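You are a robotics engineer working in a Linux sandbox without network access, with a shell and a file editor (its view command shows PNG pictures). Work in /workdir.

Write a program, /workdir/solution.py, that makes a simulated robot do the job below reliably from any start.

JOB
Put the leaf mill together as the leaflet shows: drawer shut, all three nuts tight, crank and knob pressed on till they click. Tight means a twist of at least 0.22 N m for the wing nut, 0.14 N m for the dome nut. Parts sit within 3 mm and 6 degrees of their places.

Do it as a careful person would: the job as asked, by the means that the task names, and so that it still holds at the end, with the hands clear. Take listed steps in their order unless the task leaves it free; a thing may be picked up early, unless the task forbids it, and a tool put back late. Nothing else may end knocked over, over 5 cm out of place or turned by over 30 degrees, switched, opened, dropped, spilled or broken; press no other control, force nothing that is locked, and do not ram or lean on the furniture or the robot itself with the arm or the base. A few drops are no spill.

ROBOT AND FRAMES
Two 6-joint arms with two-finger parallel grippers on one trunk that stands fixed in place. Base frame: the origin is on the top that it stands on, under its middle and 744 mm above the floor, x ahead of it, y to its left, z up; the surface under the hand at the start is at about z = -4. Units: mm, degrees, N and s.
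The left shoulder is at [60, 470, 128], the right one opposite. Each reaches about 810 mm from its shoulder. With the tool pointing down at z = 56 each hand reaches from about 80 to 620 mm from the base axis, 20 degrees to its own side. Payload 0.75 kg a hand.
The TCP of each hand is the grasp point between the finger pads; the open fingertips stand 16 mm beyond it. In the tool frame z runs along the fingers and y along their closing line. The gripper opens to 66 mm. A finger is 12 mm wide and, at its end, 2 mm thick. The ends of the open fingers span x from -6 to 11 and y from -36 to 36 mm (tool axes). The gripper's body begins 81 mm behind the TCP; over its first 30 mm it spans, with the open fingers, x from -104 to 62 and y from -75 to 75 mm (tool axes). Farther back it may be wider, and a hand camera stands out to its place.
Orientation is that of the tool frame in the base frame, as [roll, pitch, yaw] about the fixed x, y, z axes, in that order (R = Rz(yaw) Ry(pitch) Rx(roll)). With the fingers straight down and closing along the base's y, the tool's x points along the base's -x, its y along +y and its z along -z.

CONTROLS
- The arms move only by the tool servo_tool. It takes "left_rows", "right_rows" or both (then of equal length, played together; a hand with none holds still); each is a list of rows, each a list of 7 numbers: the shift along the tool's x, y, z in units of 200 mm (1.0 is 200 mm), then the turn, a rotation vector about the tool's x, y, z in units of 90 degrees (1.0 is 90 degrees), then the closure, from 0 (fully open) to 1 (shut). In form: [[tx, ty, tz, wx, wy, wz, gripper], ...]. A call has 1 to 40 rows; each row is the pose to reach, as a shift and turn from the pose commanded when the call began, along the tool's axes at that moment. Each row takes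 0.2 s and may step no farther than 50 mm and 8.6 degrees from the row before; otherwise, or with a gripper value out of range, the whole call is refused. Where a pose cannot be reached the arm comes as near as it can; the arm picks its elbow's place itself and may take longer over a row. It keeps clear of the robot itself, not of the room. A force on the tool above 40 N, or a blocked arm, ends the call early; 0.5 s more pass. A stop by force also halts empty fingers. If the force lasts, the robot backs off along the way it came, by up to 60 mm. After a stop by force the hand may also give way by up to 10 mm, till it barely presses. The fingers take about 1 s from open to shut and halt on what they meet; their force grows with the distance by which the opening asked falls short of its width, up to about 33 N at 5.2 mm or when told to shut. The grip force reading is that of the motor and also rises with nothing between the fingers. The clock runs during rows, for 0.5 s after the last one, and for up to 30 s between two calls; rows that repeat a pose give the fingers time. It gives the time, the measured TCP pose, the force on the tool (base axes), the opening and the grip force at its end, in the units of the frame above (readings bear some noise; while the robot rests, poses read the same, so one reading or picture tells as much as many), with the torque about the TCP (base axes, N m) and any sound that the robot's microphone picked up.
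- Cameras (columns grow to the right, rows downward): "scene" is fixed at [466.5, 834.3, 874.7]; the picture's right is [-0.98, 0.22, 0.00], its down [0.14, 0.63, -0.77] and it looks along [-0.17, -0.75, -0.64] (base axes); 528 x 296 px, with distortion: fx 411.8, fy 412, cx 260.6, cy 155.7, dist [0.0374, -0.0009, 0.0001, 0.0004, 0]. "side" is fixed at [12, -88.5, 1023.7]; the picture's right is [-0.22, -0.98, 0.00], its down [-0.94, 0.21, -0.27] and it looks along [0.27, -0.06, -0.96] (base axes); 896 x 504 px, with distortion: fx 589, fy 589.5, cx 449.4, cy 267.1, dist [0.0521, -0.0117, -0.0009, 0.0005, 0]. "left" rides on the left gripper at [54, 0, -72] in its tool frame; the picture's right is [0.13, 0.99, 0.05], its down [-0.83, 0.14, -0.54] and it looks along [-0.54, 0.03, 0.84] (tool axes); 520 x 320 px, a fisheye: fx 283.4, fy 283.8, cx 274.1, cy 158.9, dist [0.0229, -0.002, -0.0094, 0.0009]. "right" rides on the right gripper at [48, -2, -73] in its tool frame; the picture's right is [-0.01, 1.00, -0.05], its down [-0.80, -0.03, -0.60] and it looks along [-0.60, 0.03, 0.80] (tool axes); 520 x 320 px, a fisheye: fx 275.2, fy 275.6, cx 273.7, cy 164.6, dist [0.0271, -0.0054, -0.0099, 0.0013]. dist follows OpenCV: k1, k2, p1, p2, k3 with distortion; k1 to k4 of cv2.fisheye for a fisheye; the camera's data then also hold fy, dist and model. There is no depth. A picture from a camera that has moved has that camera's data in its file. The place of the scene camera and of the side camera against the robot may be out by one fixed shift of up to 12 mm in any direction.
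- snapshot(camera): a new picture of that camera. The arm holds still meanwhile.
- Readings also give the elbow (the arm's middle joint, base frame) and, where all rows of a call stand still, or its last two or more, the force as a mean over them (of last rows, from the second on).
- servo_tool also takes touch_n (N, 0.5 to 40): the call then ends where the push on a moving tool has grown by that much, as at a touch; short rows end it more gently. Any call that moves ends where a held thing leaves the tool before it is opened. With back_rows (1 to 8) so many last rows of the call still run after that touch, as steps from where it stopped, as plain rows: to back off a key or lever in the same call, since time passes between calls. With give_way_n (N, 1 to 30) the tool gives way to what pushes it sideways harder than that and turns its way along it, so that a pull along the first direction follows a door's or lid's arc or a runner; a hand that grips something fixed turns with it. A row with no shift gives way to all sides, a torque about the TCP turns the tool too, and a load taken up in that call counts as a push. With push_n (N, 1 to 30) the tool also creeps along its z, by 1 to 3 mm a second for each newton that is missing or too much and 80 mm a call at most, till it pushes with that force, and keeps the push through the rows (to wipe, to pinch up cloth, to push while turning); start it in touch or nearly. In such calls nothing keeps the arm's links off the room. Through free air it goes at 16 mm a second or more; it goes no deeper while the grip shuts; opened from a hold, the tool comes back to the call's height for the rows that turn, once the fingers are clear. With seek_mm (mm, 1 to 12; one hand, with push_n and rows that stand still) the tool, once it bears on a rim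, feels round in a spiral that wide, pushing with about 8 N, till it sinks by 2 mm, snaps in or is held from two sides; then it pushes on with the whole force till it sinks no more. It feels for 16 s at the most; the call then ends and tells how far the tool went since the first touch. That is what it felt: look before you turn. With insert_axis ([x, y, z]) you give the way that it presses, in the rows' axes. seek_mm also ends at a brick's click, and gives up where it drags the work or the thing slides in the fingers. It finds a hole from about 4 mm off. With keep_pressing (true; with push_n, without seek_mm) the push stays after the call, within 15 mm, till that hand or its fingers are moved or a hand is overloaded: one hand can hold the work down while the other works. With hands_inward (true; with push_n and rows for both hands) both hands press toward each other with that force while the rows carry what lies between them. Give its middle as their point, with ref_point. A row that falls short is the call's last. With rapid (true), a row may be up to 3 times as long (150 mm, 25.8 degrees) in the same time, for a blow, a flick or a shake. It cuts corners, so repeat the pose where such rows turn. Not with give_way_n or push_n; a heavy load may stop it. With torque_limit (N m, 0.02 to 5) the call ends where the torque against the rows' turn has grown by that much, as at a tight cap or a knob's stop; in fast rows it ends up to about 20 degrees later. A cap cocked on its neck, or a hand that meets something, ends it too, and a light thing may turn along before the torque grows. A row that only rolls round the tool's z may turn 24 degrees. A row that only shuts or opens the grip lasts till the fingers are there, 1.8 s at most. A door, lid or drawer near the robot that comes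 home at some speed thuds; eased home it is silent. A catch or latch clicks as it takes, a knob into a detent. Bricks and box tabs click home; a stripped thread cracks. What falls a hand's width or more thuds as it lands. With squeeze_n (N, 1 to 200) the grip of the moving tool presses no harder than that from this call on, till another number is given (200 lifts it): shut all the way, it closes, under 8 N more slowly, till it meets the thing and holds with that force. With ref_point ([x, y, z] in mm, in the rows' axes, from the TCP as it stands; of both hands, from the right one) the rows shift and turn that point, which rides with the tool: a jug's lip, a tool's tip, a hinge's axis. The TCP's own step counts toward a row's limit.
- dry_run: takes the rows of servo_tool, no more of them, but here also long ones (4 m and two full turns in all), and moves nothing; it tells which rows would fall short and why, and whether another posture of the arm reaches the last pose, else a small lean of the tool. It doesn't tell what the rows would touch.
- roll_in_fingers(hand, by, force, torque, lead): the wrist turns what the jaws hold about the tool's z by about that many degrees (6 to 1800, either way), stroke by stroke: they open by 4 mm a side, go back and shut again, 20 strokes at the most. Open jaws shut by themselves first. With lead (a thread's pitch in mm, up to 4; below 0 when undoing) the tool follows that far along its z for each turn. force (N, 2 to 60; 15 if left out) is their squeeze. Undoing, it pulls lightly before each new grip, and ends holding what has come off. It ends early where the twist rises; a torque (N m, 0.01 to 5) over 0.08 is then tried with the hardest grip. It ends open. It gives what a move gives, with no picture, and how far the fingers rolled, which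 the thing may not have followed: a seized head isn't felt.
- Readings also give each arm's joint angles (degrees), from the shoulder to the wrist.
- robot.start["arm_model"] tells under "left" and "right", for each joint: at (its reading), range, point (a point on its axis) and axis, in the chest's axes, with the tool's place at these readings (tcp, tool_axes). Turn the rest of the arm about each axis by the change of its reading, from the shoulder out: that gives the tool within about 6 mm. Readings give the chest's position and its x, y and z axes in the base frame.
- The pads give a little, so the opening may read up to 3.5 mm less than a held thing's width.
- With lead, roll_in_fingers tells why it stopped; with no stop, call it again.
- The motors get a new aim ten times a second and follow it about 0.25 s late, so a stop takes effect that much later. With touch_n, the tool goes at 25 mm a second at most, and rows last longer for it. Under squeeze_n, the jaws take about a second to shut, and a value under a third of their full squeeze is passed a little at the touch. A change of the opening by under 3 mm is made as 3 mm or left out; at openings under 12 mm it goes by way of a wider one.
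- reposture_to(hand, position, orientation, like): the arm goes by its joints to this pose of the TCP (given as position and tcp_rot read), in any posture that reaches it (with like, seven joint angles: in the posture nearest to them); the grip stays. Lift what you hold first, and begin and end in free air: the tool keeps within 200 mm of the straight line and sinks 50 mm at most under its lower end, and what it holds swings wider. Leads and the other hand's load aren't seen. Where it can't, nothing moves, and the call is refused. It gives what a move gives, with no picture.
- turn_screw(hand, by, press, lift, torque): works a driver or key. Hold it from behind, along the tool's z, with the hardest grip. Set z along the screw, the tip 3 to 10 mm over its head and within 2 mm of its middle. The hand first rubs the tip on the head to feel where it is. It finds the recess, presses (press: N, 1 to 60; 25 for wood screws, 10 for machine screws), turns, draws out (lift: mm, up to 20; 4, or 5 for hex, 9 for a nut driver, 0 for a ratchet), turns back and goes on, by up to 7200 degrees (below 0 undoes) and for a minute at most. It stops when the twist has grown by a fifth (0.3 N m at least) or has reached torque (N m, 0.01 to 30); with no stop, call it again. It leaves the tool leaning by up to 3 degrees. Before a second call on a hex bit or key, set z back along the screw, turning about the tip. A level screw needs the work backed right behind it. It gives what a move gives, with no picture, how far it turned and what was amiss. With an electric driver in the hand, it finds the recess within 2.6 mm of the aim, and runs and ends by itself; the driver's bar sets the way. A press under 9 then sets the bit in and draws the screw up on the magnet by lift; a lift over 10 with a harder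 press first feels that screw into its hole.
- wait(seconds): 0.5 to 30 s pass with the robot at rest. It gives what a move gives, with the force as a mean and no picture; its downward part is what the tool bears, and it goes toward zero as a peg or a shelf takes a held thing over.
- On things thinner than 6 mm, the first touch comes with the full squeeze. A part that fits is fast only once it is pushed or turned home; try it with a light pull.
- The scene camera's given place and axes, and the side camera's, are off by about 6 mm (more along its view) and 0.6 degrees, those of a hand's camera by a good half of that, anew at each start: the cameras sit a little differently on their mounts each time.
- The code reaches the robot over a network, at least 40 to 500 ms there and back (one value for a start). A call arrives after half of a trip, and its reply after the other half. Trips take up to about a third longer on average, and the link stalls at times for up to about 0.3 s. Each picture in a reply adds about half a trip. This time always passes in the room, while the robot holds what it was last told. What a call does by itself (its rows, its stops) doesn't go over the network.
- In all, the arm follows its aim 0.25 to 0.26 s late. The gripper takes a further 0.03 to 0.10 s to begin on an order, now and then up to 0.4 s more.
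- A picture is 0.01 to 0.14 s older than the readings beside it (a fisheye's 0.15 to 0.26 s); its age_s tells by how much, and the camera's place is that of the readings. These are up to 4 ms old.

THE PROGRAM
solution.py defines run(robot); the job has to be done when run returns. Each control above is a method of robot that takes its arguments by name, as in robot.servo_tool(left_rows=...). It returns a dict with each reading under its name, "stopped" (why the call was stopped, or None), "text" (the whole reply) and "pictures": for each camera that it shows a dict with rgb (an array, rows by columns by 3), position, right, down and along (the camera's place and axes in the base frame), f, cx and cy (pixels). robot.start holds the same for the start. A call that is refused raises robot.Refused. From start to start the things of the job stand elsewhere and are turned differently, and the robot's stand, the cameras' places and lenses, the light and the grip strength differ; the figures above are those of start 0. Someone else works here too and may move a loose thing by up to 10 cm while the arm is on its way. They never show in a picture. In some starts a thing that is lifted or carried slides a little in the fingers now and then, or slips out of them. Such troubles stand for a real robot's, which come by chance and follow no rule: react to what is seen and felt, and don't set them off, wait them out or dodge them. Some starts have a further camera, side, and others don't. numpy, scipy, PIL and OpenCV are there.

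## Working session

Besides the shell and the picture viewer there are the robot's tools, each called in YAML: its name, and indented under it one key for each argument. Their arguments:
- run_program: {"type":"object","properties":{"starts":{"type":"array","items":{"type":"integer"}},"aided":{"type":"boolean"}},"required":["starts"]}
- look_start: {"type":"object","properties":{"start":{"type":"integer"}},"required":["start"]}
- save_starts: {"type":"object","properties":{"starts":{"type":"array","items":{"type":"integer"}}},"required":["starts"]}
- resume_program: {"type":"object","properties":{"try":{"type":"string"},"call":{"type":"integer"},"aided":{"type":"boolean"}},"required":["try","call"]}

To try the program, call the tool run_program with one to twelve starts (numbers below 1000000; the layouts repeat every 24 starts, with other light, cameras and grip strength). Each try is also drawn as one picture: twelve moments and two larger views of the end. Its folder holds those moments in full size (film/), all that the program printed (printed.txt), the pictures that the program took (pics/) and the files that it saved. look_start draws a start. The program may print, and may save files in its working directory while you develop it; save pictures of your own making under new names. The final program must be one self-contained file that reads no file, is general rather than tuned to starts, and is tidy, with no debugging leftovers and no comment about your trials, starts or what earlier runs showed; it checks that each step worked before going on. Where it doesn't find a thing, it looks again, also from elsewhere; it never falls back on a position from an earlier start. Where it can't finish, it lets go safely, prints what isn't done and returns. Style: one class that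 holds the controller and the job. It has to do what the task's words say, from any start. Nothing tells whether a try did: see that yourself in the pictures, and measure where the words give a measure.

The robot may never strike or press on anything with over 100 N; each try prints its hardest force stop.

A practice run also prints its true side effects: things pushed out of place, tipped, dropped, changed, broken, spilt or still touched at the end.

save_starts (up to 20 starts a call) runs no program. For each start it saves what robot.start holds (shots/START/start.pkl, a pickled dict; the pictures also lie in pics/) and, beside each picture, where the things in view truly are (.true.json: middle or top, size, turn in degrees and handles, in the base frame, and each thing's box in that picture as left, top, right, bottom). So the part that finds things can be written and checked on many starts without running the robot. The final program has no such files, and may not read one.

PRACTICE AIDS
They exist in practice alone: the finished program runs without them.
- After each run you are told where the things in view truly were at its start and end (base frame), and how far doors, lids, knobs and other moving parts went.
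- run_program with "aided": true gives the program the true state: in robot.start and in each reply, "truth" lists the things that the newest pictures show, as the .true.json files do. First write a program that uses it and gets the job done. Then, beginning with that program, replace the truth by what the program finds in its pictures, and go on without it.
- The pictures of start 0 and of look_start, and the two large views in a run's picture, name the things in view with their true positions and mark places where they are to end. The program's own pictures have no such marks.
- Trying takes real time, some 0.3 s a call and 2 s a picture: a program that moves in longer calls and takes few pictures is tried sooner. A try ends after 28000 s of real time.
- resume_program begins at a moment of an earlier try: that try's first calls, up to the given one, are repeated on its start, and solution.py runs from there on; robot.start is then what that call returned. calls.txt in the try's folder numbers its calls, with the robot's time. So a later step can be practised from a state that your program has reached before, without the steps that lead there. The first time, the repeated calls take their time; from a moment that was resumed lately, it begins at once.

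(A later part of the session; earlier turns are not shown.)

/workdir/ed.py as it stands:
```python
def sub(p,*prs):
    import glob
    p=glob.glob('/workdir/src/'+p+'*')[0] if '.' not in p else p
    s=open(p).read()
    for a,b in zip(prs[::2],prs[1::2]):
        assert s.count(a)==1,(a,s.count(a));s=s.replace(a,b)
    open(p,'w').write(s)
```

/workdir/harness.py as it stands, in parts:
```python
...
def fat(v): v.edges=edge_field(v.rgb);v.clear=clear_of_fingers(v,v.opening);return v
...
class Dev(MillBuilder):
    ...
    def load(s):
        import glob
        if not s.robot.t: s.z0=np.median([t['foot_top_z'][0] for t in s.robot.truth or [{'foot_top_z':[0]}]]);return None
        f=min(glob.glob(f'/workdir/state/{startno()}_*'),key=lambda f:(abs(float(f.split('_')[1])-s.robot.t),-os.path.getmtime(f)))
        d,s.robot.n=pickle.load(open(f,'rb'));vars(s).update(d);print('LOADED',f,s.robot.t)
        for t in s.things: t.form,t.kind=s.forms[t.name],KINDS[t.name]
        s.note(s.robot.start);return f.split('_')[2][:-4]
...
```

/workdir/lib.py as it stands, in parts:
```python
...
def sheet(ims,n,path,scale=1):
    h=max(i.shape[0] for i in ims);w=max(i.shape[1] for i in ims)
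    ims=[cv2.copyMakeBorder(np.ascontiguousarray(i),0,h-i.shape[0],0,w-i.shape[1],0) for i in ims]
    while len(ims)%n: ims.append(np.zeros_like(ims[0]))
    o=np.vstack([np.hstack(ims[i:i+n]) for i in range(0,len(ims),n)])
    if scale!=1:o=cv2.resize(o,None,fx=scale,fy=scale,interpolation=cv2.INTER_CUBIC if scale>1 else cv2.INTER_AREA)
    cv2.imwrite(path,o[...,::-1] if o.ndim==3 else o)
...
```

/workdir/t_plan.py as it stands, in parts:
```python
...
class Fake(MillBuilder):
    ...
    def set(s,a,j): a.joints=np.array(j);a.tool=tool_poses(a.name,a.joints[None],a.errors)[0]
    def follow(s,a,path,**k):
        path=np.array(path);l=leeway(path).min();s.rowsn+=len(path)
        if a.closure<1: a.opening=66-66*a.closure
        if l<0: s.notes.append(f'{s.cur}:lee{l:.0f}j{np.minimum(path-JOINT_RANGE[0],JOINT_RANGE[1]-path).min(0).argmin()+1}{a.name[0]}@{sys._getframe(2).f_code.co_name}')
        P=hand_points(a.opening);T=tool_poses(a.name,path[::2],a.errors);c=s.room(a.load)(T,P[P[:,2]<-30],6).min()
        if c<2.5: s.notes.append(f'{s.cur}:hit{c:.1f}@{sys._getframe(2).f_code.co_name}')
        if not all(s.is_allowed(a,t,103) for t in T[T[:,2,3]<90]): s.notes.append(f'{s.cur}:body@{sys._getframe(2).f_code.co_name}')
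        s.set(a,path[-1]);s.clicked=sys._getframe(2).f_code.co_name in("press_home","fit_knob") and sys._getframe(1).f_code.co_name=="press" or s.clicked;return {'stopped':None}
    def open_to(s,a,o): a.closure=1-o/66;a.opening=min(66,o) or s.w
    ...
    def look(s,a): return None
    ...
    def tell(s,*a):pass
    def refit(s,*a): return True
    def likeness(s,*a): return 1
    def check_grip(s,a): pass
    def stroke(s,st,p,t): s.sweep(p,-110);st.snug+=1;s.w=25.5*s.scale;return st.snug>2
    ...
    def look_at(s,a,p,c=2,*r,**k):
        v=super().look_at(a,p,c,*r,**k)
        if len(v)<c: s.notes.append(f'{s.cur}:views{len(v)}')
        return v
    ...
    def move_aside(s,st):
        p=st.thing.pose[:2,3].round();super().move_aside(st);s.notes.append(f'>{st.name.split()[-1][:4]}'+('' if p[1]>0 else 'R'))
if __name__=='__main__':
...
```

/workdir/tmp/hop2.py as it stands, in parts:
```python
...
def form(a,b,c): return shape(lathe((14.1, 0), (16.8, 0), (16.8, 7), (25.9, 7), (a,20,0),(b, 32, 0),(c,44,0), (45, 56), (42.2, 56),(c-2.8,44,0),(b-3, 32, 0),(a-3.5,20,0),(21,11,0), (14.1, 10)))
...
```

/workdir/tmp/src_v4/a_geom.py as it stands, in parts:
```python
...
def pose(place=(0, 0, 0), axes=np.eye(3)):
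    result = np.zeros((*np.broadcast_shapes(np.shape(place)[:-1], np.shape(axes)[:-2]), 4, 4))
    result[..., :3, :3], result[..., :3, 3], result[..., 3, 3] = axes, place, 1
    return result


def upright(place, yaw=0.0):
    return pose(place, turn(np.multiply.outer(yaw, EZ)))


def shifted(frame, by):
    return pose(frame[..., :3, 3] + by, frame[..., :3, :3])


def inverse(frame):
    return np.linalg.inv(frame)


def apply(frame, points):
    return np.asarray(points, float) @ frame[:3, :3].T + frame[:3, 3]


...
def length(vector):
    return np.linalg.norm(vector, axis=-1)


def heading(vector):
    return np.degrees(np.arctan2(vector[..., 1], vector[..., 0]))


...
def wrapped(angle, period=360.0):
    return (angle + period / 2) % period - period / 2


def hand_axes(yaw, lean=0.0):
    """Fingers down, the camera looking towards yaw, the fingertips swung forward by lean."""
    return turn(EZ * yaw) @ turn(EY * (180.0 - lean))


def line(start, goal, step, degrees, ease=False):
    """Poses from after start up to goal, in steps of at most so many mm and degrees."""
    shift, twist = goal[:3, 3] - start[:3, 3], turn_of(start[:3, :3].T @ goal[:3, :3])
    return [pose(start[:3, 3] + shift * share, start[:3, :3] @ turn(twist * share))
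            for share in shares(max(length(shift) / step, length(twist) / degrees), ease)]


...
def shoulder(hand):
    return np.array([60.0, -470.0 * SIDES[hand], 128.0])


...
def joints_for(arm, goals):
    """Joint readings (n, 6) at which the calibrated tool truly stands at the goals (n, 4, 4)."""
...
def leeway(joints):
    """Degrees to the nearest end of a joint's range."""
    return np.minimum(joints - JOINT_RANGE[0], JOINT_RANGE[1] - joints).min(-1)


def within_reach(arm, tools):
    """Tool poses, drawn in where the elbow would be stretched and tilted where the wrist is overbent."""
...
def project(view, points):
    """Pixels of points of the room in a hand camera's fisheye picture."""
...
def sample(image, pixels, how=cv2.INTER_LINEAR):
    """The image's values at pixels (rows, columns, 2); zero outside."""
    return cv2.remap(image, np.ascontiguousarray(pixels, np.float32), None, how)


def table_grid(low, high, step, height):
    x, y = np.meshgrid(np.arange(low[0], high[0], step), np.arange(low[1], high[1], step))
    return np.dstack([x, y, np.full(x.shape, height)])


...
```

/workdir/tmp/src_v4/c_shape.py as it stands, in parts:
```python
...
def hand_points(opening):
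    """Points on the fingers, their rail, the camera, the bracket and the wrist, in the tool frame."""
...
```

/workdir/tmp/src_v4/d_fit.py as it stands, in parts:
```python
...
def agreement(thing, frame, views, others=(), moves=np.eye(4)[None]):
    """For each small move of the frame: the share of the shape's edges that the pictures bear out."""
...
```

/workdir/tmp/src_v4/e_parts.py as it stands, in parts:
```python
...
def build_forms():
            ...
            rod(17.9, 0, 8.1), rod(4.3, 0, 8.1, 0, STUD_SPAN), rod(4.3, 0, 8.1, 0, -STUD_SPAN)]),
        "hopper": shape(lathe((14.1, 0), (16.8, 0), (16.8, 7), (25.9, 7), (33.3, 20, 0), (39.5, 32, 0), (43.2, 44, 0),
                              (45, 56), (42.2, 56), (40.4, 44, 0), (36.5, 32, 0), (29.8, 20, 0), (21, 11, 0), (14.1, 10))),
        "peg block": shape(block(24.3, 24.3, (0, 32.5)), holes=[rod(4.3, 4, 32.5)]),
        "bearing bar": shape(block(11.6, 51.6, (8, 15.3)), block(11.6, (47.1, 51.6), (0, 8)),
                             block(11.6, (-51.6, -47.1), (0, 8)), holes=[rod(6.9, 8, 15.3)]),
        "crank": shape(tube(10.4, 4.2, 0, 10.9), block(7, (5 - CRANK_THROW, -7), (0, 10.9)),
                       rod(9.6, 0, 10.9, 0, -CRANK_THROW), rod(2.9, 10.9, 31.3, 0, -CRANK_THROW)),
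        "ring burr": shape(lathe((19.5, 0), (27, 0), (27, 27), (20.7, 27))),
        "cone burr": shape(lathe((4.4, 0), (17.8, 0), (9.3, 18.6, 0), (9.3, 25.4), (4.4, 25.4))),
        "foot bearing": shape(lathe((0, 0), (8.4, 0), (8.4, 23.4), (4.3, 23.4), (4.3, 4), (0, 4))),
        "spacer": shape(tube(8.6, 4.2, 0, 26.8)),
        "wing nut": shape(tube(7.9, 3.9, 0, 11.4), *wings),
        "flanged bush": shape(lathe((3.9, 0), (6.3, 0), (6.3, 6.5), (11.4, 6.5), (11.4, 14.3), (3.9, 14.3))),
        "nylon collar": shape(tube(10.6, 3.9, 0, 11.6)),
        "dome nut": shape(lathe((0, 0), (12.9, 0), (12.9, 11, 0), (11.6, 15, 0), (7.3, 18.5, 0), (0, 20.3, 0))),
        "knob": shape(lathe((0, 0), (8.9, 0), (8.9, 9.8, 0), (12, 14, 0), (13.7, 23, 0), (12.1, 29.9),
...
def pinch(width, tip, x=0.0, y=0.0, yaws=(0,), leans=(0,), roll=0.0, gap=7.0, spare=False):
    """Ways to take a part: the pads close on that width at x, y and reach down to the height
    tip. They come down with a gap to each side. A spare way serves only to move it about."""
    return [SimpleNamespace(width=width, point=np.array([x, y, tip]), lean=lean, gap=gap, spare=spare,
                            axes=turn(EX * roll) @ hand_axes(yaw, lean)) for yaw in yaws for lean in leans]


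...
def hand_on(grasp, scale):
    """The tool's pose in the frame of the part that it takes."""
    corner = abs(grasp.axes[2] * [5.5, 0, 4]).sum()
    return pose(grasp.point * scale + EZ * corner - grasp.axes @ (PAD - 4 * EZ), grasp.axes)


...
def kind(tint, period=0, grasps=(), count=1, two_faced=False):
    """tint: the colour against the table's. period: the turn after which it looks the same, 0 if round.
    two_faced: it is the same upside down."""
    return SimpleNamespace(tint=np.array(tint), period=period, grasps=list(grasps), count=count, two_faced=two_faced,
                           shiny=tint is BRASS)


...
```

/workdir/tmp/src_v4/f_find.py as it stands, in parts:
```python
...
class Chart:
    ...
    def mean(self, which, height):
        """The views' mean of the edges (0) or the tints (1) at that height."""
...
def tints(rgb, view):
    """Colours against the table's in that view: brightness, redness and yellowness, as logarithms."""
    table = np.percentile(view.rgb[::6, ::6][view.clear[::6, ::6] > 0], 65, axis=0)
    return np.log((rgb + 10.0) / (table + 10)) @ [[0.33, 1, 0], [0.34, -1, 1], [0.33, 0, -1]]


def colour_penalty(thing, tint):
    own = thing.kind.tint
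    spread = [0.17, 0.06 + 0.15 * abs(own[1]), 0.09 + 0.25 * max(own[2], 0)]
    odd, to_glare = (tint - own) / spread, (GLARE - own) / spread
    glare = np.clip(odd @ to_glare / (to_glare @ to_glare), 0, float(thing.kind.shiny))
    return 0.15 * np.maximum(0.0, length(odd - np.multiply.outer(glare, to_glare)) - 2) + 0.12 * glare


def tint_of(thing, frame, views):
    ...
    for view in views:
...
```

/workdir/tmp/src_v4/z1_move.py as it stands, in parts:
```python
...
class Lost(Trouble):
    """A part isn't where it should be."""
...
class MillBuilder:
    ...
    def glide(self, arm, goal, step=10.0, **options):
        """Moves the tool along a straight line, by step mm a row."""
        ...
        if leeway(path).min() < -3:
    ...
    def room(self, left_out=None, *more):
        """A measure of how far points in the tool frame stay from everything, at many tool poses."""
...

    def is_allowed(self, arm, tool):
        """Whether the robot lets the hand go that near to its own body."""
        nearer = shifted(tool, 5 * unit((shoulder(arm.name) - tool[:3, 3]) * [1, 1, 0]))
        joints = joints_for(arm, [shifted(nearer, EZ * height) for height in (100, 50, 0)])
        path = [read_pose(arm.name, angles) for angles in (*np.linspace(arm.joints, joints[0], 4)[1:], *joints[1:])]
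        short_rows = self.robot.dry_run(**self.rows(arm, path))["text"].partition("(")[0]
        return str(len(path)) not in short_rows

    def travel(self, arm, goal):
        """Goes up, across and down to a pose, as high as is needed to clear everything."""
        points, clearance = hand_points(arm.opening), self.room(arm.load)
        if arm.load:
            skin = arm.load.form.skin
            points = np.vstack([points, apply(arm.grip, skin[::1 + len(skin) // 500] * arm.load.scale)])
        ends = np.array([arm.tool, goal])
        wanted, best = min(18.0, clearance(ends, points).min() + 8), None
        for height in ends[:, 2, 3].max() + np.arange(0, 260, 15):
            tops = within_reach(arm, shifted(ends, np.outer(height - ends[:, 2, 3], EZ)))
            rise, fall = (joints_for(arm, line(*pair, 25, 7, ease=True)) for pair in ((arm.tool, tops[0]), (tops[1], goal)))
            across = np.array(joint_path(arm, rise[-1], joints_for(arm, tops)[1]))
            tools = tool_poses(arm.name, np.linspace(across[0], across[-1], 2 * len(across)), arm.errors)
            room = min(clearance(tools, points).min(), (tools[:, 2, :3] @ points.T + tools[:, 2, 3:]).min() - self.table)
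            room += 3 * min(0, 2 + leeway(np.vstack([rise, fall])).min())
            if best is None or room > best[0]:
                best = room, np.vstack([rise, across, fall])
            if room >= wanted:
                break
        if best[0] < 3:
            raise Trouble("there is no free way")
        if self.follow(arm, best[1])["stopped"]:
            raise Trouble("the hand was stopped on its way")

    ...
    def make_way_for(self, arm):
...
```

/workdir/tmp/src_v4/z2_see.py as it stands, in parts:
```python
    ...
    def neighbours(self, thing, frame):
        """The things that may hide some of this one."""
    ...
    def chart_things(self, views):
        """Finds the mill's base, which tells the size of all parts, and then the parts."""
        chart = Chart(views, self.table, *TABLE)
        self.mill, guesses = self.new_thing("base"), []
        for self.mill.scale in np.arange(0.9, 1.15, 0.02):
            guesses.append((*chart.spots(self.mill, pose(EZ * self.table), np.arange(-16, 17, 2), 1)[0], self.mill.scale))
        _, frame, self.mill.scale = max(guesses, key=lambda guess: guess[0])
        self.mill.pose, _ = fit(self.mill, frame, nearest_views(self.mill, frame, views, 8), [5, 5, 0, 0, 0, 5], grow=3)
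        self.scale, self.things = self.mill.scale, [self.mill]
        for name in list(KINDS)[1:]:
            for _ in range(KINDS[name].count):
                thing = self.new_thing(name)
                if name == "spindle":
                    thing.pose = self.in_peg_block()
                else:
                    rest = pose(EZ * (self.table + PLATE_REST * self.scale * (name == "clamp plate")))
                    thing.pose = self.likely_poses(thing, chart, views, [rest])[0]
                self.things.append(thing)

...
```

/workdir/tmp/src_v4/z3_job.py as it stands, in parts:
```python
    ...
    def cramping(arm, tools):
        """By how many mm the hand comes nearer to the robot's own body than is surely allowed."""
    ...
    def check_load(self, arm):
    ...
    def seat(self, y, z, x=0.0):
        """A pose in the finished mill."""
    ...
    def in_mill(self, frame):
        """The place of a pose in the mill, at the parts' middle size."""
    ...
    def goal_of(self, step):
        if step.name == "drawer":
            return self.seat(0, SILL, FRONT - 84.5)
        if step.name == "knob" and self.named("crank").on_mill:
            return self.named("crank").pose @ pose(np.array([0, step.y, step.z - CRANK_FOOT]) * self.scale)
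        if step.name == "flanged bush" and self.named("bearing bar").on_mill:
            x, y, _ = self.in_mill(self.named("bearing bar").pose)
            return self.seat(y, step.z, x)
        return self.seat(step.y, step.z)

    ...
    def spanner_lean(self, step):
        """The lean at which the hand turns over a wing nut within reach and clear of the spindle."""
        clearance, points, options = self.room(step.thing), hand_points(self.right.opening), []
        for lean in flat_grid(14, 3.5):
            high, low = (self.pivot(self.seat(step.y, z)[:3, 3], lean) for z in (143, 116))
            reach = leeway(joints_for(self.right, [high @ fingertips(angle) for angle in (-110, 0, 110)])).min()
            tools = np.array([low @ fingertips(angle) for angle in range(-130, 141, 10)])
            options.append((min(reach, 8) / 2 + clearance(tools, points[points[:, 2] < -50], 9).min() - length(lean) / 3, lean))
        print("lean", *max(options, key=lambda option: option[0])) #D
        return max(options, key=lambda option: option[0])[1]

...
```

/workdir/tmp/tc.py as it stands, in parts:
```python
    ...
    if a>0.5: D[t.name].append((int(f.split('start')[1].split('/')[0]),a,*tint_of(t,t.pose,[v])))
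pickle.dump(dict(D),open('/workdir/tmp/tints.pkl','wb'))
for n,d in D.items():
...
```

```bash
cd /workdir && python - <<'E'
from lib import *
D=pickle.load(open('tmp/tints.pkl','rb'))
for n in ('bearing bar','clamp plate','hopper','wing nut','ring burr'):
    d=np.array(D[n]);print(n,' '.join(f'{int(s)}:{np.median(d[d[:,0]==s,2:],0).round(1).tolist()}'.replace(' ','').replace('0.','.') for s in np.unique(d[:,0])))
E
cat t_find.py; cat t_lie.py
```

```text
bearing bar 27:[-.2,.5,.0] 30:[-.5,.6,-.3] 31:[-.3,.6,-.2] 32:[-.5,.7,-.3] 33:[-.2,.6,.0] 34:[-.3,.4,.0] 35:[-.4,.5,-.1] 36:[-.4,.5,-.2] 37:[-.5,.6,.1] 38:[-.3,.7,-.2] 40:[-.3,.6,-.2] 41:[-.3,.7,-.5] 42:[-.3,.6,-.3] 43:[-.3,.5,-.3] 44:[-.6,.7,.4] 46:[-.3,.8,-.5]
clamp plate 26:[-.3,.5,-.3] 27:[-.1,.4,-.1] 30:[-.1,.3,-.2] 31:[-.1,.6,-.4] 32:[-.3,.4,-.1] 33:[-.3,.6,-.2] 34:[-.0,.1,-.1] 35:[-.1,.4,-.2] 36:[-.3,.5,.0] 39:[-.3,.5,-.1] 40:[-.1,.3,-.0] 41:[-.2,.6,-.1] 42:[-.3,.6,-.3] 43:[-.5,.6,.0] 44:[-.0,.3,-.1] 46:[-.1,.5,-.1]
hopper 27:[-1.2,.7,.7] 30:[-1.4,.6,.7] 31:[-1.1,.6,.7] 32:[-1.3,.5,.7] 33:[-1.0,.9,.2] 34:[-1.3,.5,.3] 35:[-1.4,.6,.3] 36:[-1.5,.5,.6] 37:[-1.1,.6,.3] 38:[-1.0,.4,.6] 40:[-1.4,.6,.3] 41:[-1.1,.7,.3] 42:[-1.4,.7,.5] 43:[-1.4,.9,.8] 44:[-1.0,.6,.2] 46:[-.9,.5,.5]
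wing nut 27:[-.5,.2,.6] 30:[-.4,.2,.3] 31:[-.5,.2,.4] 32:[-.7,.1,.8] 33:[-.7,.2,1.4] 34:[-.8,.1,1.1] 35:[-.6,.1,.9] 36:[-.5,.2,.4] 37:[-.6,.2,1.1] 38:[-.6,.1,.8] 39:[-.7,.2,.7] 40:[-.7,.2,.9] 41:[-.7,.3,.7] 42:[-.5,.2,.6] 43:[-.7,.3,.8] 44:[-.8,.2,1.2] 46:[-.5,.2,.6]
ring burr 26:[-.8,.0,.0] 27:[-.8,-.0,.1] 30:[-.9,.0,-.0] 31:[-.6,.1,-.1] 32:[-.9,.0,.1] 33:[-.7,.0,.1] 34:[-1.0,-.1,.1] 35:[-1.0,-.0,.1] 36:[-.7,-.1,-.1] 37:[-.9,-.0,-.0] 38:[-.6,.0,-.1] 39:[-1.0,-.0,.1] 40:[-1.0,-.0,.0] 41:[-.9,.1,-.1] 42:[-.8,-.0,-.0] 43:[-1.2,.0,.1] 44:[-.7,-.0,-.0] 46:[-.6,.0,-.1]
from harness import *
import io,contextlib
F=build_forms()
for s in sys.argv[1:]:
    m=MillBuilder.__new__(MillBuilder);m.forms=F;m.scale=1;m.things=[]
    m.arms,m.table,m.views,T=pickle.load(open(f'data/survey{s}.pkl','rb'));[fat(v) for v in m.views]
    t0=time.process_time();o=io.StringIO()
    with contextlib.redirect_stdout(o): m.chart_things(m.views)
    L=['/'.join(x.split()[-1].replace('0.','') for x in l.split('[')[:2]) for l in o.getvalue().split('\n') if l.startswith('likely')];bad=[]
    for t in T:
        n=NM.get(t['name'],t['name'])
        if not m.named(n): continue
        d=min(length(apply(x.pose,{'drawer':[28,0,0],'crank':[0,-39,0]}.get(n,[0,0,0]))[:2]-t['centre'][:2]) for x in m.things if x.name==n)
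        if d>14:bad.append((n,round(d)))
    p=m.mill.pose[:3,3]
    print(s,'%.0fs %.3f'%(time.process_time()-t0,m.scale),p.round(),'r%.0f'%length((p-shoulder('right'))[:2]),' '.join(L),bad or '',flush=True)
    pickle.dump([(t.name,t.pose,t.scale) for t in m.things],open(f'data/things{s}.pkl','wb'))
from t_plan import *
import collections
R=collections.defaultdict(list)
for n in map(int,sys.argv[1:]):
    import t_plan;t_plan.rng=rng=np.random.default_rng(n);m=Fake(n)
    for st in m.steps:
        t=st.thing;p0=t.pose;m.cur=''
        for r in resting_poses(t):
            if r[2,2]>.99: continue
            for k in range(300):
                t.pose=upright((*(p0[:2,3]+(m.mill.pose-p0)[:2,3]*rng.uniform(0,.6)+rng.normal(size=2)*30),m.table),rng.uniform(0,360))@r
                if m.room(t)(t.pose,t.form.skin*t.scale)>4: break
            m.notes=[];t0=time.process_time();t.tried=[]
            with contextlib.redirect_stdout(open(f'tmp/lie.txt','w')):
                try: m.prepare(st);o=str(sum(x[0]=='>' for x in m.notes))
                except Trouble as e: o='X'+str(sum(x[0]=='>' for x in m.notes))+('' if 'brought' in str(e) else str(e)[-12:]);m.right.load=m.left.load=None
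            dt=time.process_time()-t0
            R[t.name,round(arccos(r[2,2]))].append(o+''.join({x.split('@')[0] for x in m.notes if x[0]!='>'})+(f'({dt:.0f}s)' if dt>8 else ''))
            print(t.name,round(arccos(r[2,2])),R[t.name,round(arccos(r[2,2]))][-1],round(dt),file=open(f'tmp/lie{n}.log','a'))
        t.pose=m.seat(st.y,st.z,FRONT*(st.name=='drawer'));t.on_mill=True
for k,v in R.items(): print(*k,*v)
```

```bash
cd /workdir && cat > tmp/e1.py <<'E'
import sys; sys.path.insert(0,'/workdir')
from ed import sub
sub('b_','''(340, 300, 250, -45, -10, 10),
             (300, 400, 280, -20, 0, 0)],''','''(340, 300, 250, -45, -10, 10),
             (300, 380, 310, -20, 0, 0)],''','pose((300, 400, 280), hand_axes(-20))','pose((300, 380, 310), hand_axes(-20))')
sub('c_','''    for xs, y, z in (((-24, 24), 75, -77), ((-24, 24), 75, -100), ((34, 66), 10, -71), ((-104, -34), 24, -104)):
        points += [(x, across, z) for x in np.linspace(*xs, 6 if z > -90 else 4)
                   for across in np.linspace(-y, y, 1 + y // (5 if z > -90 else 12))]
    return np.array(points + [(x, y, z) for x in (-35, 35) for y in (-35, 35) for z in (-150, -200)])
''','''    for xs, y, zs in (((-24, 24), 75, (-77, -100)), ((34, 66), 10, (-71, -95)), ((-104, -34), 28, (-104, -125, -145, -165))):
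        points += [(x, across, z) for z in zs for x in np.linspace(*xs, 6 if z > -90 else 4)
                   for across in np.linspace(-y, y, 2 + y // (5 if z > -90 else 15))]
    return np.array(points + list(product((-35, 35), (-35, 35), (-125, -160, -200))))
''')
sub('e_','''shiny=tint is BRASS)''','''shiny=tint in (BRASS, RED))''','(-0.37, 0.57, -0.16), (-0.38, 0.14, 0.2)','(-0.37, 0.6, -0.13), (-0.36, 0.17, 0.2)',
 'kind((-0.7, -0.06, -0.14), 0, pinch(54','kind((-0.8, -0.02, -0.04), 0, pinch(54',
 '''def off_leaflet(points):''','''def off_neighbour(points):
    """How far points stay from the tall kit on the next workplace to the left."""
    return np.maximum(410 - points[..., 1], points[..., 2] - 270)


def off_leaflet(points):''')
sub('f_','0.09 + 0.25 * max(own[2], 0)]','0.1 + 0.25 * np.maximum(own[1:], 0).sum()]')
sub('z1','''            leaflet = off_leaflet(apply(inverse(self.mill.pose), placed))
            return np.minimum(np.minimum(tree.query(placed, distance_upper_bound=most)[0], leaflet).min(-1), most)
''','''            around = np.minimum(off_leaflet(apply(inverse(self.mill.pose), placed)), off_neighbour(placed))
            return np.minimum(np.minimum(tree.query(placed, distance_upper_bound=most)[0], around).min(-1), most)
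''','''    def travel(self, arm, goal):
        """Goes up, across and down to a pose, as high as is needed to clear everything."""
        points, clearance = hand_points(arm.opening), self.room(arm.load)
        if arm.load:
            skin = arm.load.form.skin
            points = np.vstack([points, apply(arm.grip, skin[::1 + len(skin) // 500] * arm.load.scale)])
        ends = np.array([arm.tool, goal])
''','''    @staticmethod
    def moving_points(arm):
        """Points on a hand and on its load, in the tool frame."""
        if not arm.load:
            return hand_points(arm.opening)
        skin = arm.load.form.skin * arm.load.scale
        return np.vstack([hand_points(arm.opening), apply(arm.grip, skin[::1 + len(skin) // 500])])

    def travel(self, arm, goal):
        """Goes up, across and down to a pose, as high as is needed to clear everything."""
        points, clearance, ends = self.moving_points(arm), self.room(arm.load), np.array([arm.tool, goal])
''','''    def open_to(self, arm, opening, **options):''','''    def off_mill(self, places):
        """How far places lie beside the mill."""
        return (np.abs(apply(inverse(self.mill.pose), places)[..., :2]) - np.multiply((58, 105), self.scale)).max(-1)

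    def carry(self, arm, goal):
        """Takes the load to a pose over the mill. It stays low till it is near, so that it can't fall far."""
        start, end = ((frame @ arm.grip)[:3, 3] for frame in (arm.tool, goal))
        places = np.linspace(start, [*end[:2], start[2]], 20) + EZ * 20
        tools = shifted(goal, places - end)
        joints = joints_for(arm, [*tools, goal])
        free = (self.off_mill(places) > 35 + arm.load.form.radius) & (self.cramping(arm, tools) == 0)
        free &= (leeway(joints[:-1]) > 2) & (np.abs(joints[:-1, 5] - joints[-1, 5]) < 120)
        free &= self.room(arm.load)(tools, self.moving_points(arm)) > 15
        for tool in (*tools[free][-1:], goal):
            self.travel(arm, tool)
            self.check_load(arm)

    def open_to(self, arm, opening, **options):''')
sub('z2','''        merit[(leeway(joints) < 4) | (tools[:, 2, 3] < self.table + 55) | (self.cramping(arm, tools) > 0)] = -np.inf
''','''        lowest = self.table + np.where(np.abs(tools[:, 1, 3] + 130) < 410, 55, 115)  # other kits lie to both sides
        merit[(leeway(joints) < 4) | (tools[:, 2, 3] < lowest) | (self.cramping(arm, tools) > 0)] = -np.inf
''','''                self.make_way_for(arm)
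            arm.closure = 0.0
''','''                self.make_way_for(arm)
            elif arm.tool[2, 3] < 310:
                self.glide(arm, within_reach(arm, shifted(arm.tool[None], EZ * (320 - arm.tool[2, 3])))[0], 20)
            arm.closure = 0.0
''','''        return agreement(thing, frame, views, others=self.neighbours(thing, frame))[0] - colour_penalty(
            thing, tint_of(thing, frame, views))''','''        return agreement(thing, frame, views, others=self.neighbours(thing, frame))[0] - min(0.33, colour_penalty(
            thing, tint_of(thing, frame, views)))''')
sub('z3','''            for best in [i for i in np.argsort(-merit) if room[i] > 2][:6]:
''','''            shaft = np.outer(np.arange(52, 240, 8), EZ)
            for best in islice((i for i in np.argsort(-merit)
                                if room[i] > 2 and clearance(shifted(tools[i], shaft), points, 6.0).min() > 0.6 * room[i]), 6):
''','''        self.travel(arm, shifted(thing.pose @ hand, EZ * (above.max() + 25)))
        if not thing.on_mill and not self.refit(thing, [self.look(arm)]) and not self.refit(
                thing, self.look_at(arm, thing.pose[:3, 3], 2, 140 + thing.form.radius)):
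            raise Lost(thing)
        thing.tried.append(thing.pose @ hand)
''','''        thing.tried.append(thing.pose @ hand)
        self.travel(arm, shifted(thing.pose @ hand, EZ * (above.max() + 25)))
        if not thing.on_mill and not self.refit(thing, [self.look(arm)]) and not self.refit(
                thing, self.look_at(arm, thing.pose[:3, 3], 2, 140 + thing.form.radius)):
            raise Lost(thing)
''','''            self.travel(arm, hover @ inverse(arm.grip))
            self.check_load(arm)
''','''            self.carry(arm, hover @ inverse(arm.grip))
''','''        for hand in {arm.name, "right"}:
''','''        merit -= 12 * (self.off_mill(np.linspace(thing.pose[:3, 3], places, 12)[2:]).min(0) < 25 + thing.form.radius / 2)
        for hand in {arm.name, "right"}:
''')
sub('a_','from itertools import product','from itertools import islice, product')
E
python tmp/e1.py && (python t_plan.py 0 1 2 3 4 5 6 7 8 9 10 11 > tmp/p1.txt 2>&1 & python t_plan.py 12 13 14 15 16 17 18 19 20 21 22 23 > tmp/p2.txt 2>&1; wait; cat tmp/p1.txt tmp/p2.txt | cut -c1-250)
```

```text
0 18s >collR >spac plate:hit1.4@settle plate:hit1.8@take >nut nut:hit0.3@stroke
1 22s >bearR >spac >platR >nut >nutR >hopp >bush >collR nut:hit0.1@stroke
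2 23s >draw >spac >platR >nut >nutR bar:hit2.0@feed bar:hit2.1@mount >coll nut:hit0.1@stroke
3 19s >bearR >spac >nut >hopp bar:hit2.3@feed bar:hit0.5@feed bar:hit0.8@mount >coll nut:hit0.4@stroke
4 18s >collR >spac >nut >bush nut:hit0.3@stroke
5 21s >draw >spac >platR >nut nut:hit0.3@stroke >knob
6 20s >bushR >spac >nut >hopp bar:hit1.2@feed bar:hit1.4@mount nut:hit0.1@stroke
7 17s >spac >nut bar:hit1.9@feed bar:hit0.7@feed bar:hit1.2@mount nut:hit0.1@stroke
8 21s >burrR >spac >platR >nut >hopp nut:hit0.2@stroke
9 19s >bearR >spac >nut >hopp nut:hit0.5@stroke
10 16s burr:hit2.3@feed >spac >nut >bush nut:hit0.2@stroke
11 18s >spac >nut >hopp nut:hit0.3@stroke
12 22s >draw >burrR >spac >nut >bushR nut:hit0.2@stroke
13 16s >spac >nut nut:hit0.1@stroke
14 18s >collR >spac >nut >hopp nut:hit0.3@stroke
15 19s >spac >platR >nut nut:hit0.1@stroke
16 20s >bearR >spac >nut >hopp >barR nut:hit0.4@stroke
17 21s >bearR >spac >platR >nut >hopp bar:hit1.1@feed bar:hit0.9@feed bar:hit0.8@mount >collR nut:hit0.1@stroke
18 19s >burr >burrR >spac >nut >hopp >nutR nut:hit0.1@stroke
19 19s >bear >spac >nut >hopp nut:hit0.2@stroke
20 22s >bushR >spac >platR >nut >hopp bar:hit0.8@feed bar:hit1.2@feed bar:hit1.1@mount nut:hit0.1@stroke
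21 20s burr:body@carry >burrR >spac >nut >hopp >bushR nut:hit0.1@stroke
22 20s >knobR >spac >platR >nut nut:hit0.2@stroke
23 21s >burrR >spac >platR >nut >hopp bar:hit2.4@feed bar:hit1.9@feed bar:hit1.7@mount nut:hit0.2@stroke
```

```bash
cd /workdir && python - <<'E'
from ed import sub
sub('z1','''            room = min(clearance(tools, points).min(), (tools[:, 2, :3] @ points.T + tools[:, 2, 3:]).min() - self.table)
''','''            floor = self.table + 75 * (self.cramping(arm, tools) > 0)
            room = min(clearance(tools, points).min(), (points @ tools[:, 2, :3].T + tools[:, 2, 3] - floor).min())
''','''    def is_allowed(self, arm, tool):''','''    @staticmethod
    def cramping(arm, tools):
        """By how many mm the hand comes nearer to the robot's own body than is surely allowed."""
        points = hand_points(66)[260:] @ np.swapaxes(tools[..., :2, :3], -1, -2) + tools[..., None, :2, 3]
        return np.maximum(0, np.maximum(130 - length(points - shoulder(arm.name)[:2]), 80 - length(points)).max(-1))

    def is_allowed(self, arm, tool):''')
sub('z3','''    @staticmethod
    def cramping(arm, tools):
        """By how many mm the hand comes nearer to the robot's own body than is surely allowed."""
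        points = hand_points(66)[260:] @ np.swapaxes(tools[..., :2, :3], -1, -2) + tools[..., None, :2, 3]
        return np.maximum(0, np.maximum(130 - length(points - shoulder(arm.name)[:2]), 80 - length(points)).max(-1))

''','')
sub('t_plan.py','''p=st.thing.pose[:2,3].round();super().move_aside(st);s.notes.append(f'>{st.name.split()[-1][:4]}'+('' if p[1]>0 else 'R'))''',
'''p=st.thing.pose[:2,3].round();s.hi=0;super().move_aside(st);s.notes.append(f'>{st.name.split()[-1][:4]}'+('' if p[1]>0 else 'R')+(f'^{s.hi:.0f}{p}{st.thing.pose[:2,3].round()}'.replace(' ','') if s.hi>75 else ''))''',
'''        s.set(a,path[-1]);s.clicked''','''        if a.load: s.hi=max(getattr(s,'hi',0),(T@a.grip)[:,2,3].max())
        s.set(a,path[-1]);s.clicked''','''if c<2.5: s.notes''','''if c<1.9 and sys._getframe(2).f_code.co_name!='stroke' and s.cur!='bar': s.notes''')
E
(python t_plan.py 0 1 2 3 4 5 6 7 8 9 10 11 > tmp/p1.txt 2>&1 & python t_plan.py 12 13 14 15 16 17 18 19 20 21 22 23 > tmp/p2.txt 2>&1; wait; cat tmp/p1.txt tmp/p2.txt | sed 's/ >[a-zA-Z]*\b\([^^]\|$\)/\1/g' | cut -c1-200)
```

```text
0 17s >spac plate:hit1.4@settle plate:hit1.8@take
1 21s >spacplatR^95[391.-20.][390.-440.]nut^96[415.109.][190.60.] >hopp >collR
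2 22sdraw^131[418.76.][191.-59.] >platR^230[433.-87.][170.-121.] >nutR
3 18s >spac >hopp
4 17s >spac >bush
5 19sdraw^109[451.87.][205.-25.]spac^83[330.200.][230.-0.]platR^230[446.-75.][210.-61.]nut^85[287.221.][230.20.]
6 19s >spac >hopp
7 16s >nut
8 20s >spacplatR^213[423.-68.][190.-81.] >hopp^78[471.78.][210.40.]
9 18s >spac >hopp^77[519.96.][210.40.]
10 15s >nut
11 16s >nut
12 20s >burrR^184[194.-479.][170.-240.] >nutbushR^94[390.-262.][450.-280.]
13 16s >nut
14 17s >spac >hopp
15 18s >platR^230[437.-93.][190.-41.]
16 19s >spac >hopp
17 20s >spacplatR^227[465.-27.][210.-21.] >hoppcollR^87[287.-177.][210.-180.]
18 18s >burrR >nut >nutR^180[177.-397.][290.-360.]
19 17s >spac >hopp
20 20s >spacplatR^247[432.-30.][170.-101.] >hopp
21 18s >spac >hopp
22 19s >spacplatR^80[421.-118.][431.-420.]
23 19sburrR^153[159.-367.][170.-240.] >platR^235[440.-143.][190.-141.] >hopp
```

```bash
cd /workdir && cat > tmp/tp.py <<'E'
import sys; sys.path.insert(0,'/workdir')
from t_plan import *
for n in (0,1,2,5,8,15,17,20,22,23):
    m=Fake(n);a=m.right
    for st in m.steps[:7]: st.thing.pose=m.seat(st.y,st.z,FRONT*(st.name=='drawer'));st.thing.on_mill=True
    t=m.steps[7].thing;o=[]
    for g in t.kind.grasps[:1]:
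      for yaw in (0,180):
        T=t.pose@upright((0,0,0),yaw)@hand_on(g,t.scale);P=hand_points(min(66,g.width*t.scale+2*g.gap))
        c=m.room(t)(T,P[:,None],9.0);i=c.argmin()
        o.append(f'lee {leeway(joints_for(a,[T]))[0]:.0f} c {c[i]:.1f} {P[i].round()} at {(apply(inverse(m.mill.pose)@T,P[i])).round()}')
    print(n,round(t.scale,2),m.in_mill(t.pose).round(),round(wrapped(heading((inverse(m.mill.pose)@t.pose)[:3,0]),180)),*o,sep=' | ')
E
python tmp/tp.py
```

```text
0 | 0.98 | [124.  36.  12.] | -23 | lee -15 c 9.0 [-21. -31. -75.] at [ 98.  60. 109.] | lee 28 c 2.5 [ 33.  61. -55.] at [45. 10. 68.]
1 | 1.0 | [99. 54. 12.] | 0 | lee 30 c 0.8 [-23.  56. -34.] at [43. 59. 72.] | lee -15 c 0.6 [-23. -55. -34.] at [43. 48. 72.]
2 | 1.0 | [114.  20.  12.] | -17 | lee -15 c 9.0 [-21. -31. -75.] at [ 86.  42. 109.] | lee 26 c 1.0 [ 24.  75. -77.] at [ 26. -10.  92.]
5 | 0.98 | [104.  40.  12.] | 10 | lee 28 c 0.5 [-11.  56. -34.] at [49. 25. 67.] | lee -15 c 1.4 [  0. -58. -42.] at [41. 48. 70.]
8 | 0.95 | [99. 43. 12.] | 3 | lee 31 c 0.4 [ -7.  48. -18.] at [47. 36. 50.] | lee -15 c 0.6 [ -7. -47. -18.] at [46. 40. 50.]
15 | 1.02 | [110.  54.  12.] | -25 | lee -15 c 9.0 [-21. -32. -75.] at [ 88.  80. 109.] | lee 23 c 0.9 [ 12.  57. -34.] at [50. 54. 58.]
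17 | 1.02 | [112.  63.  12.] | -16 | lee -15 c 9.0 [-21. -32. -75.] at [ 87.  86. 109.] | lee 23 c 0.7 [ 24.  57. -34.] at [50. 44. 54.]
20 | 1.08 | [101.  63.  12.] | 11 | lee 24 c 0.5 [-23.  57. -34.] at [53. 62. 73.] | lee -15 c 0.7 [-11. -56. -34.] at [53. 62. 68.]
22 | 0.97 | [101. -44.  12.] | -7 | lee 13 c 0.9 [ 12. -54. -34.] at [47. -9. 58.] | lee 30 c 0.7 [-19.  52. -26.] at [ 48. -31.  63.]
23 | 1.01 | [101.   4.  12.] | 1 | lee 15 c 0.3 [-19. -52. -26.] at [50. -2. 64.] | lee 33 c 0.6 [  1.  53. -26.] at [ 50. -10.  55.]
```

```bash
cd /workdir && ls runs/042_start32/film/ | tail -4; python - <<'E'
from harness import *
ims=[]
for n in (1,23,20):
    A,tb,V,T=pickle.load(open(f'data/survey{n}.pkl','rb'));[fat(v) for v in V]
    th=[x for x in pickle.load(open(f'data/things{n}.pkl','rb')) if x[0]=='clamp plate'][0]
    g=apply(th[1],table_grid((-80,-110),(80,110),.5,0).reshape(-1,3)).reshape(440,320,3)
    v=max(V,key=lambda v:sample(v.clear,project(v,g)).mean()-length((v.pose-th[1])[:2,3]-[30,0])/400)
    im=sample(v.rgb,project(v,g));[cv2.line(im,(x,0),(x,10),(0,0,255)) for x in range(0,320,20)];ims.append(im)
sheet(ims,3,'tmp/a.png')
E
```

```text
08_2291s.png
09_3121s.png
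10_3461s.png
11_3969s.png
```

View /workdir/tmp/a.png

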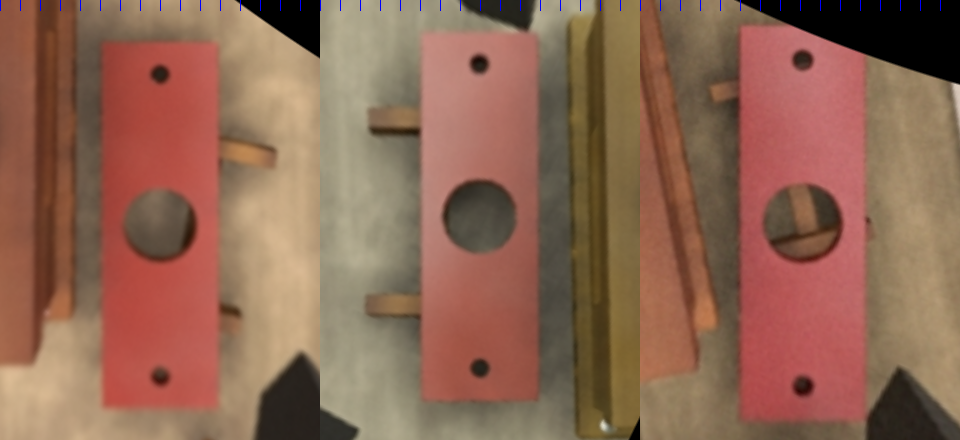

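```bash
cd /workdir && (timeout 560 python t_lie.py 0 3 6 9 > tmp/p1.txt 2>&1 & timeout 560 python t_lie.py 13 16 19 22 > tmp/p2.txt 2>&1; wait; paste -d'|' tmp/p1.txt tmp/p2.txt | cut -c1-200)
```

```text
Traceback (most recent call last):|Traceback (most recent call last):
  File "/workdir/t_lie.py", line 15, in <module>|  File "/workdir/t_lie.py", line 15, in <module>
    try: m.prepare(st);o=str(sum(x[0]=='>' for x in m.notes))|    try: m.prepare(st);o=str(sum(x[0]=='>' for x in m.notes))
  File "/workdir/tmp/built.py", line 1519, in prepare|  File "/workdir/tmp/built.py", line 1519, in prepare
    self.move_aside(step)|    self.move_aside(step)
  File "/workdir/t_plan.py", line 50, in move_aside|  File "/workdir/t_plan.py", line 50, in move_aside
    p=st.thing.pose[:2,3].round();s.hi=0;super().move_aside(st);s.notes.append(f'>{st.name.split()[-1][:4]}'+('' if p[1]>0 else 'R')+(f'^{s.hi:.0f}{p}{st.thing.pose[:2,3].round()}'.replace(' ','') if 
  File "/workdir/tmp/built.py", line 1508, in move_aside|  File "/workdir/tmp/built.py", line 1508, in move_aside
    self.find_again(thing)|    self.find_again(thing)
  File "/workdir/tmp/built.py", line 1306, in find_again|  File "/workdir/tmp/built.py", line 1306, in find_again
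    chart = Chart(views, self.table, *(TABLE if wide else np.clip([spot[:2] - 190, spot[:2] + 190], *TABLE)))|    chart = Chart(views, self.table, *(TABLE if wide else np.clip([spot[:2] - 190, spot[:2
  File "/workdir/tmp/built.py", line 783, in __init__|  File "/workdir/tmp/built.py", line 783, in __init__
    eye = view.pose[:3, 3]|    eye = view.pose[:3, 3]
AttributeError: 'NoneType' object has no attribute 'pose'|AttributeError: 'NoneType' object has no attribute 'pose'
```

```bash
cd /workdir && python - <<'E'
from ed import sub
sub('t_plan.py','''    def refit(s,*a): return True
''','''    def refit(s,*a): return True
    def find_again(s,*a): pass
''')
E
(timeout 560 python t_lie.py 0 3 6 9 > tmp/p1.txt 2>&1 & timeout 560 python t_lie.py 13 16 19 22 > tmp/p2.txt 2>&1; wait; paste -d'|' tmp/p1.txt tmp/p2.txt | cut -c1-160); grep -l "DROPPED" runs/*/log.txt | while read f; do echo $f $(awk '/^STEP/{s=$2} /^DROPPED/{d=1} /^TRUE/&&d{d=0; n=split($0,a,"] "); split(a[2],b," "); printf "%s(%d)", s, b[2]} /^RESULT/{printf "ok "} /^GAVE/{printf "FAIL "}' $f); done
```

```text
drawer 177 X0 X0 X0 X0|drawer 177 X0 X0 X0 X0
drawer 90 1 0 X0 1 1 X0 0 0|drawer 90 0 0 1 0 1 X0 0 X0
foot bearing 90 1 1 1 2|foot bearing 90 1 1 1 2
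foot bearing 180 2 2 2:hit1.7 2|foot bearing 180 2 2 2 2
spindle 90 0 0 1 1|spindle 90 0 X0 X0 1
cone burr 108 1 2 1:body 1|cone burr 108 2 2 1 2
cone burr 180 2 2 2 2|cone burr 180 2 2 2 2
ring burr 180 1 1 2 1|ring burr 180 1 1 1:body 1
ring burr 90 1 0 0 1|ring burr 90 0 1 1 1
spacer 90 2 2 1 X0 1 1 2 1|spacer 90 1 2 2 1:lee-2j6l 1 2 1:lee-4j5l 1
clamp plate 90 X0 X0 X0 X0|clamp plate 90 X0 X0 X0 X0
wing nut 90 2 X0 1 X0 X0 2 1:hit1.6 1 2 2 X0 2 1 1 1 1|wing nut 90 X0 2 2 X0 2 2 1 1 2 1 X0 2 2:hit1.7 X0 1 2
wing nut 125 2:hit0.9:hit1.5:hit1.4 X0 2 2 2:hit1.3:hit1.2 2 2 X0|wing nut 125 X0 2 2 2 X0 2 X0 2
wing nut 51 1:hit1.3:hit1.0 1 X0 0 1 1:lee-4j5l 1:lee-0j5l X0|wing nut 51 X0 1 1 1 1 X0 1 1
wing nut 180 X0 X0 2:hit1.7 2 2 2 2:lee-0j5r X0|wing nut 180 X0 2 X0 2 2 2 2 2:hit0.3
hopper 180 1 1 1 1|hopper 180 2:hit1.3 1 1:hit1.3:hit1.0:hit1.6 1
hopper 38 1 0 0 0|hopper 38 1 1 0 0
hopper 60 1 1 1 1|hopper 60 0 1 0 1
bearing bar 180 X0 X0 X0 X0|bearing bar 180 X0 X0 X0 X0
bearing bar 90 X0 X0 X0 X0|bearing bar 90 X0 X0 X0 X0
flanged bush 180 2 2 2(9s) 2|flanged bush 180 2:body 2 2 2(11s)
flanged bush 52 0 1 1:hit1.1:hit0.7 0|flanged bush 52 0 1 0 1
flanged bush 90 1:hit1.8:hit1.0:hit0.9 1 1 1|flanged bush 90 2 1 1 1
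nylon collar 90 1 1 1 1|nylon collar 90 1 1 1 1
crank 90 X0 X0 X0 X0 X0 X0 X0 X0|crank 90 X0 X0 X0 X0 X0 X0 X0 X0
crank 150 X0 X0 X0 X0|crank 150 X0 X0 X0 X0
crank 166 X0 X0 X0 X0|crank 166 X0 X0 X0 X0
crank 161 X0 X0 X0 X0|crank 161 X0 X0 X0 X0
dome nut 90 1 2 1 1|dome nut 90 1 1 1 2
dome nut 108 2 2 2 2|dome nut 108 2 2 2 2
knob 79 1 1 1 1|knob 79 1 1 1 2
knob 180 2 2 2 2|knob 180 2 2 2 2
runs/041_start37/log.txt foot(91)ok cone(0)ok spacer2(0)ok wing(0)ok bearing(0)ok flanged(0)ok nylon(0)ok crank(0)ok dome(0)ok ok spindle(0)FAIL ring(0)ok hopper(0)ok
runs/041_start38/log.txt foot(90)ok cone(0)ok spacer2(0)ok wing(125)ok bearing(20)FAIL flanged(0)ok nylon(0)ok crank(0)ok dome(0)ok FAIL spindle(2)FAIL ring(0)ok hopper(0)ok
```

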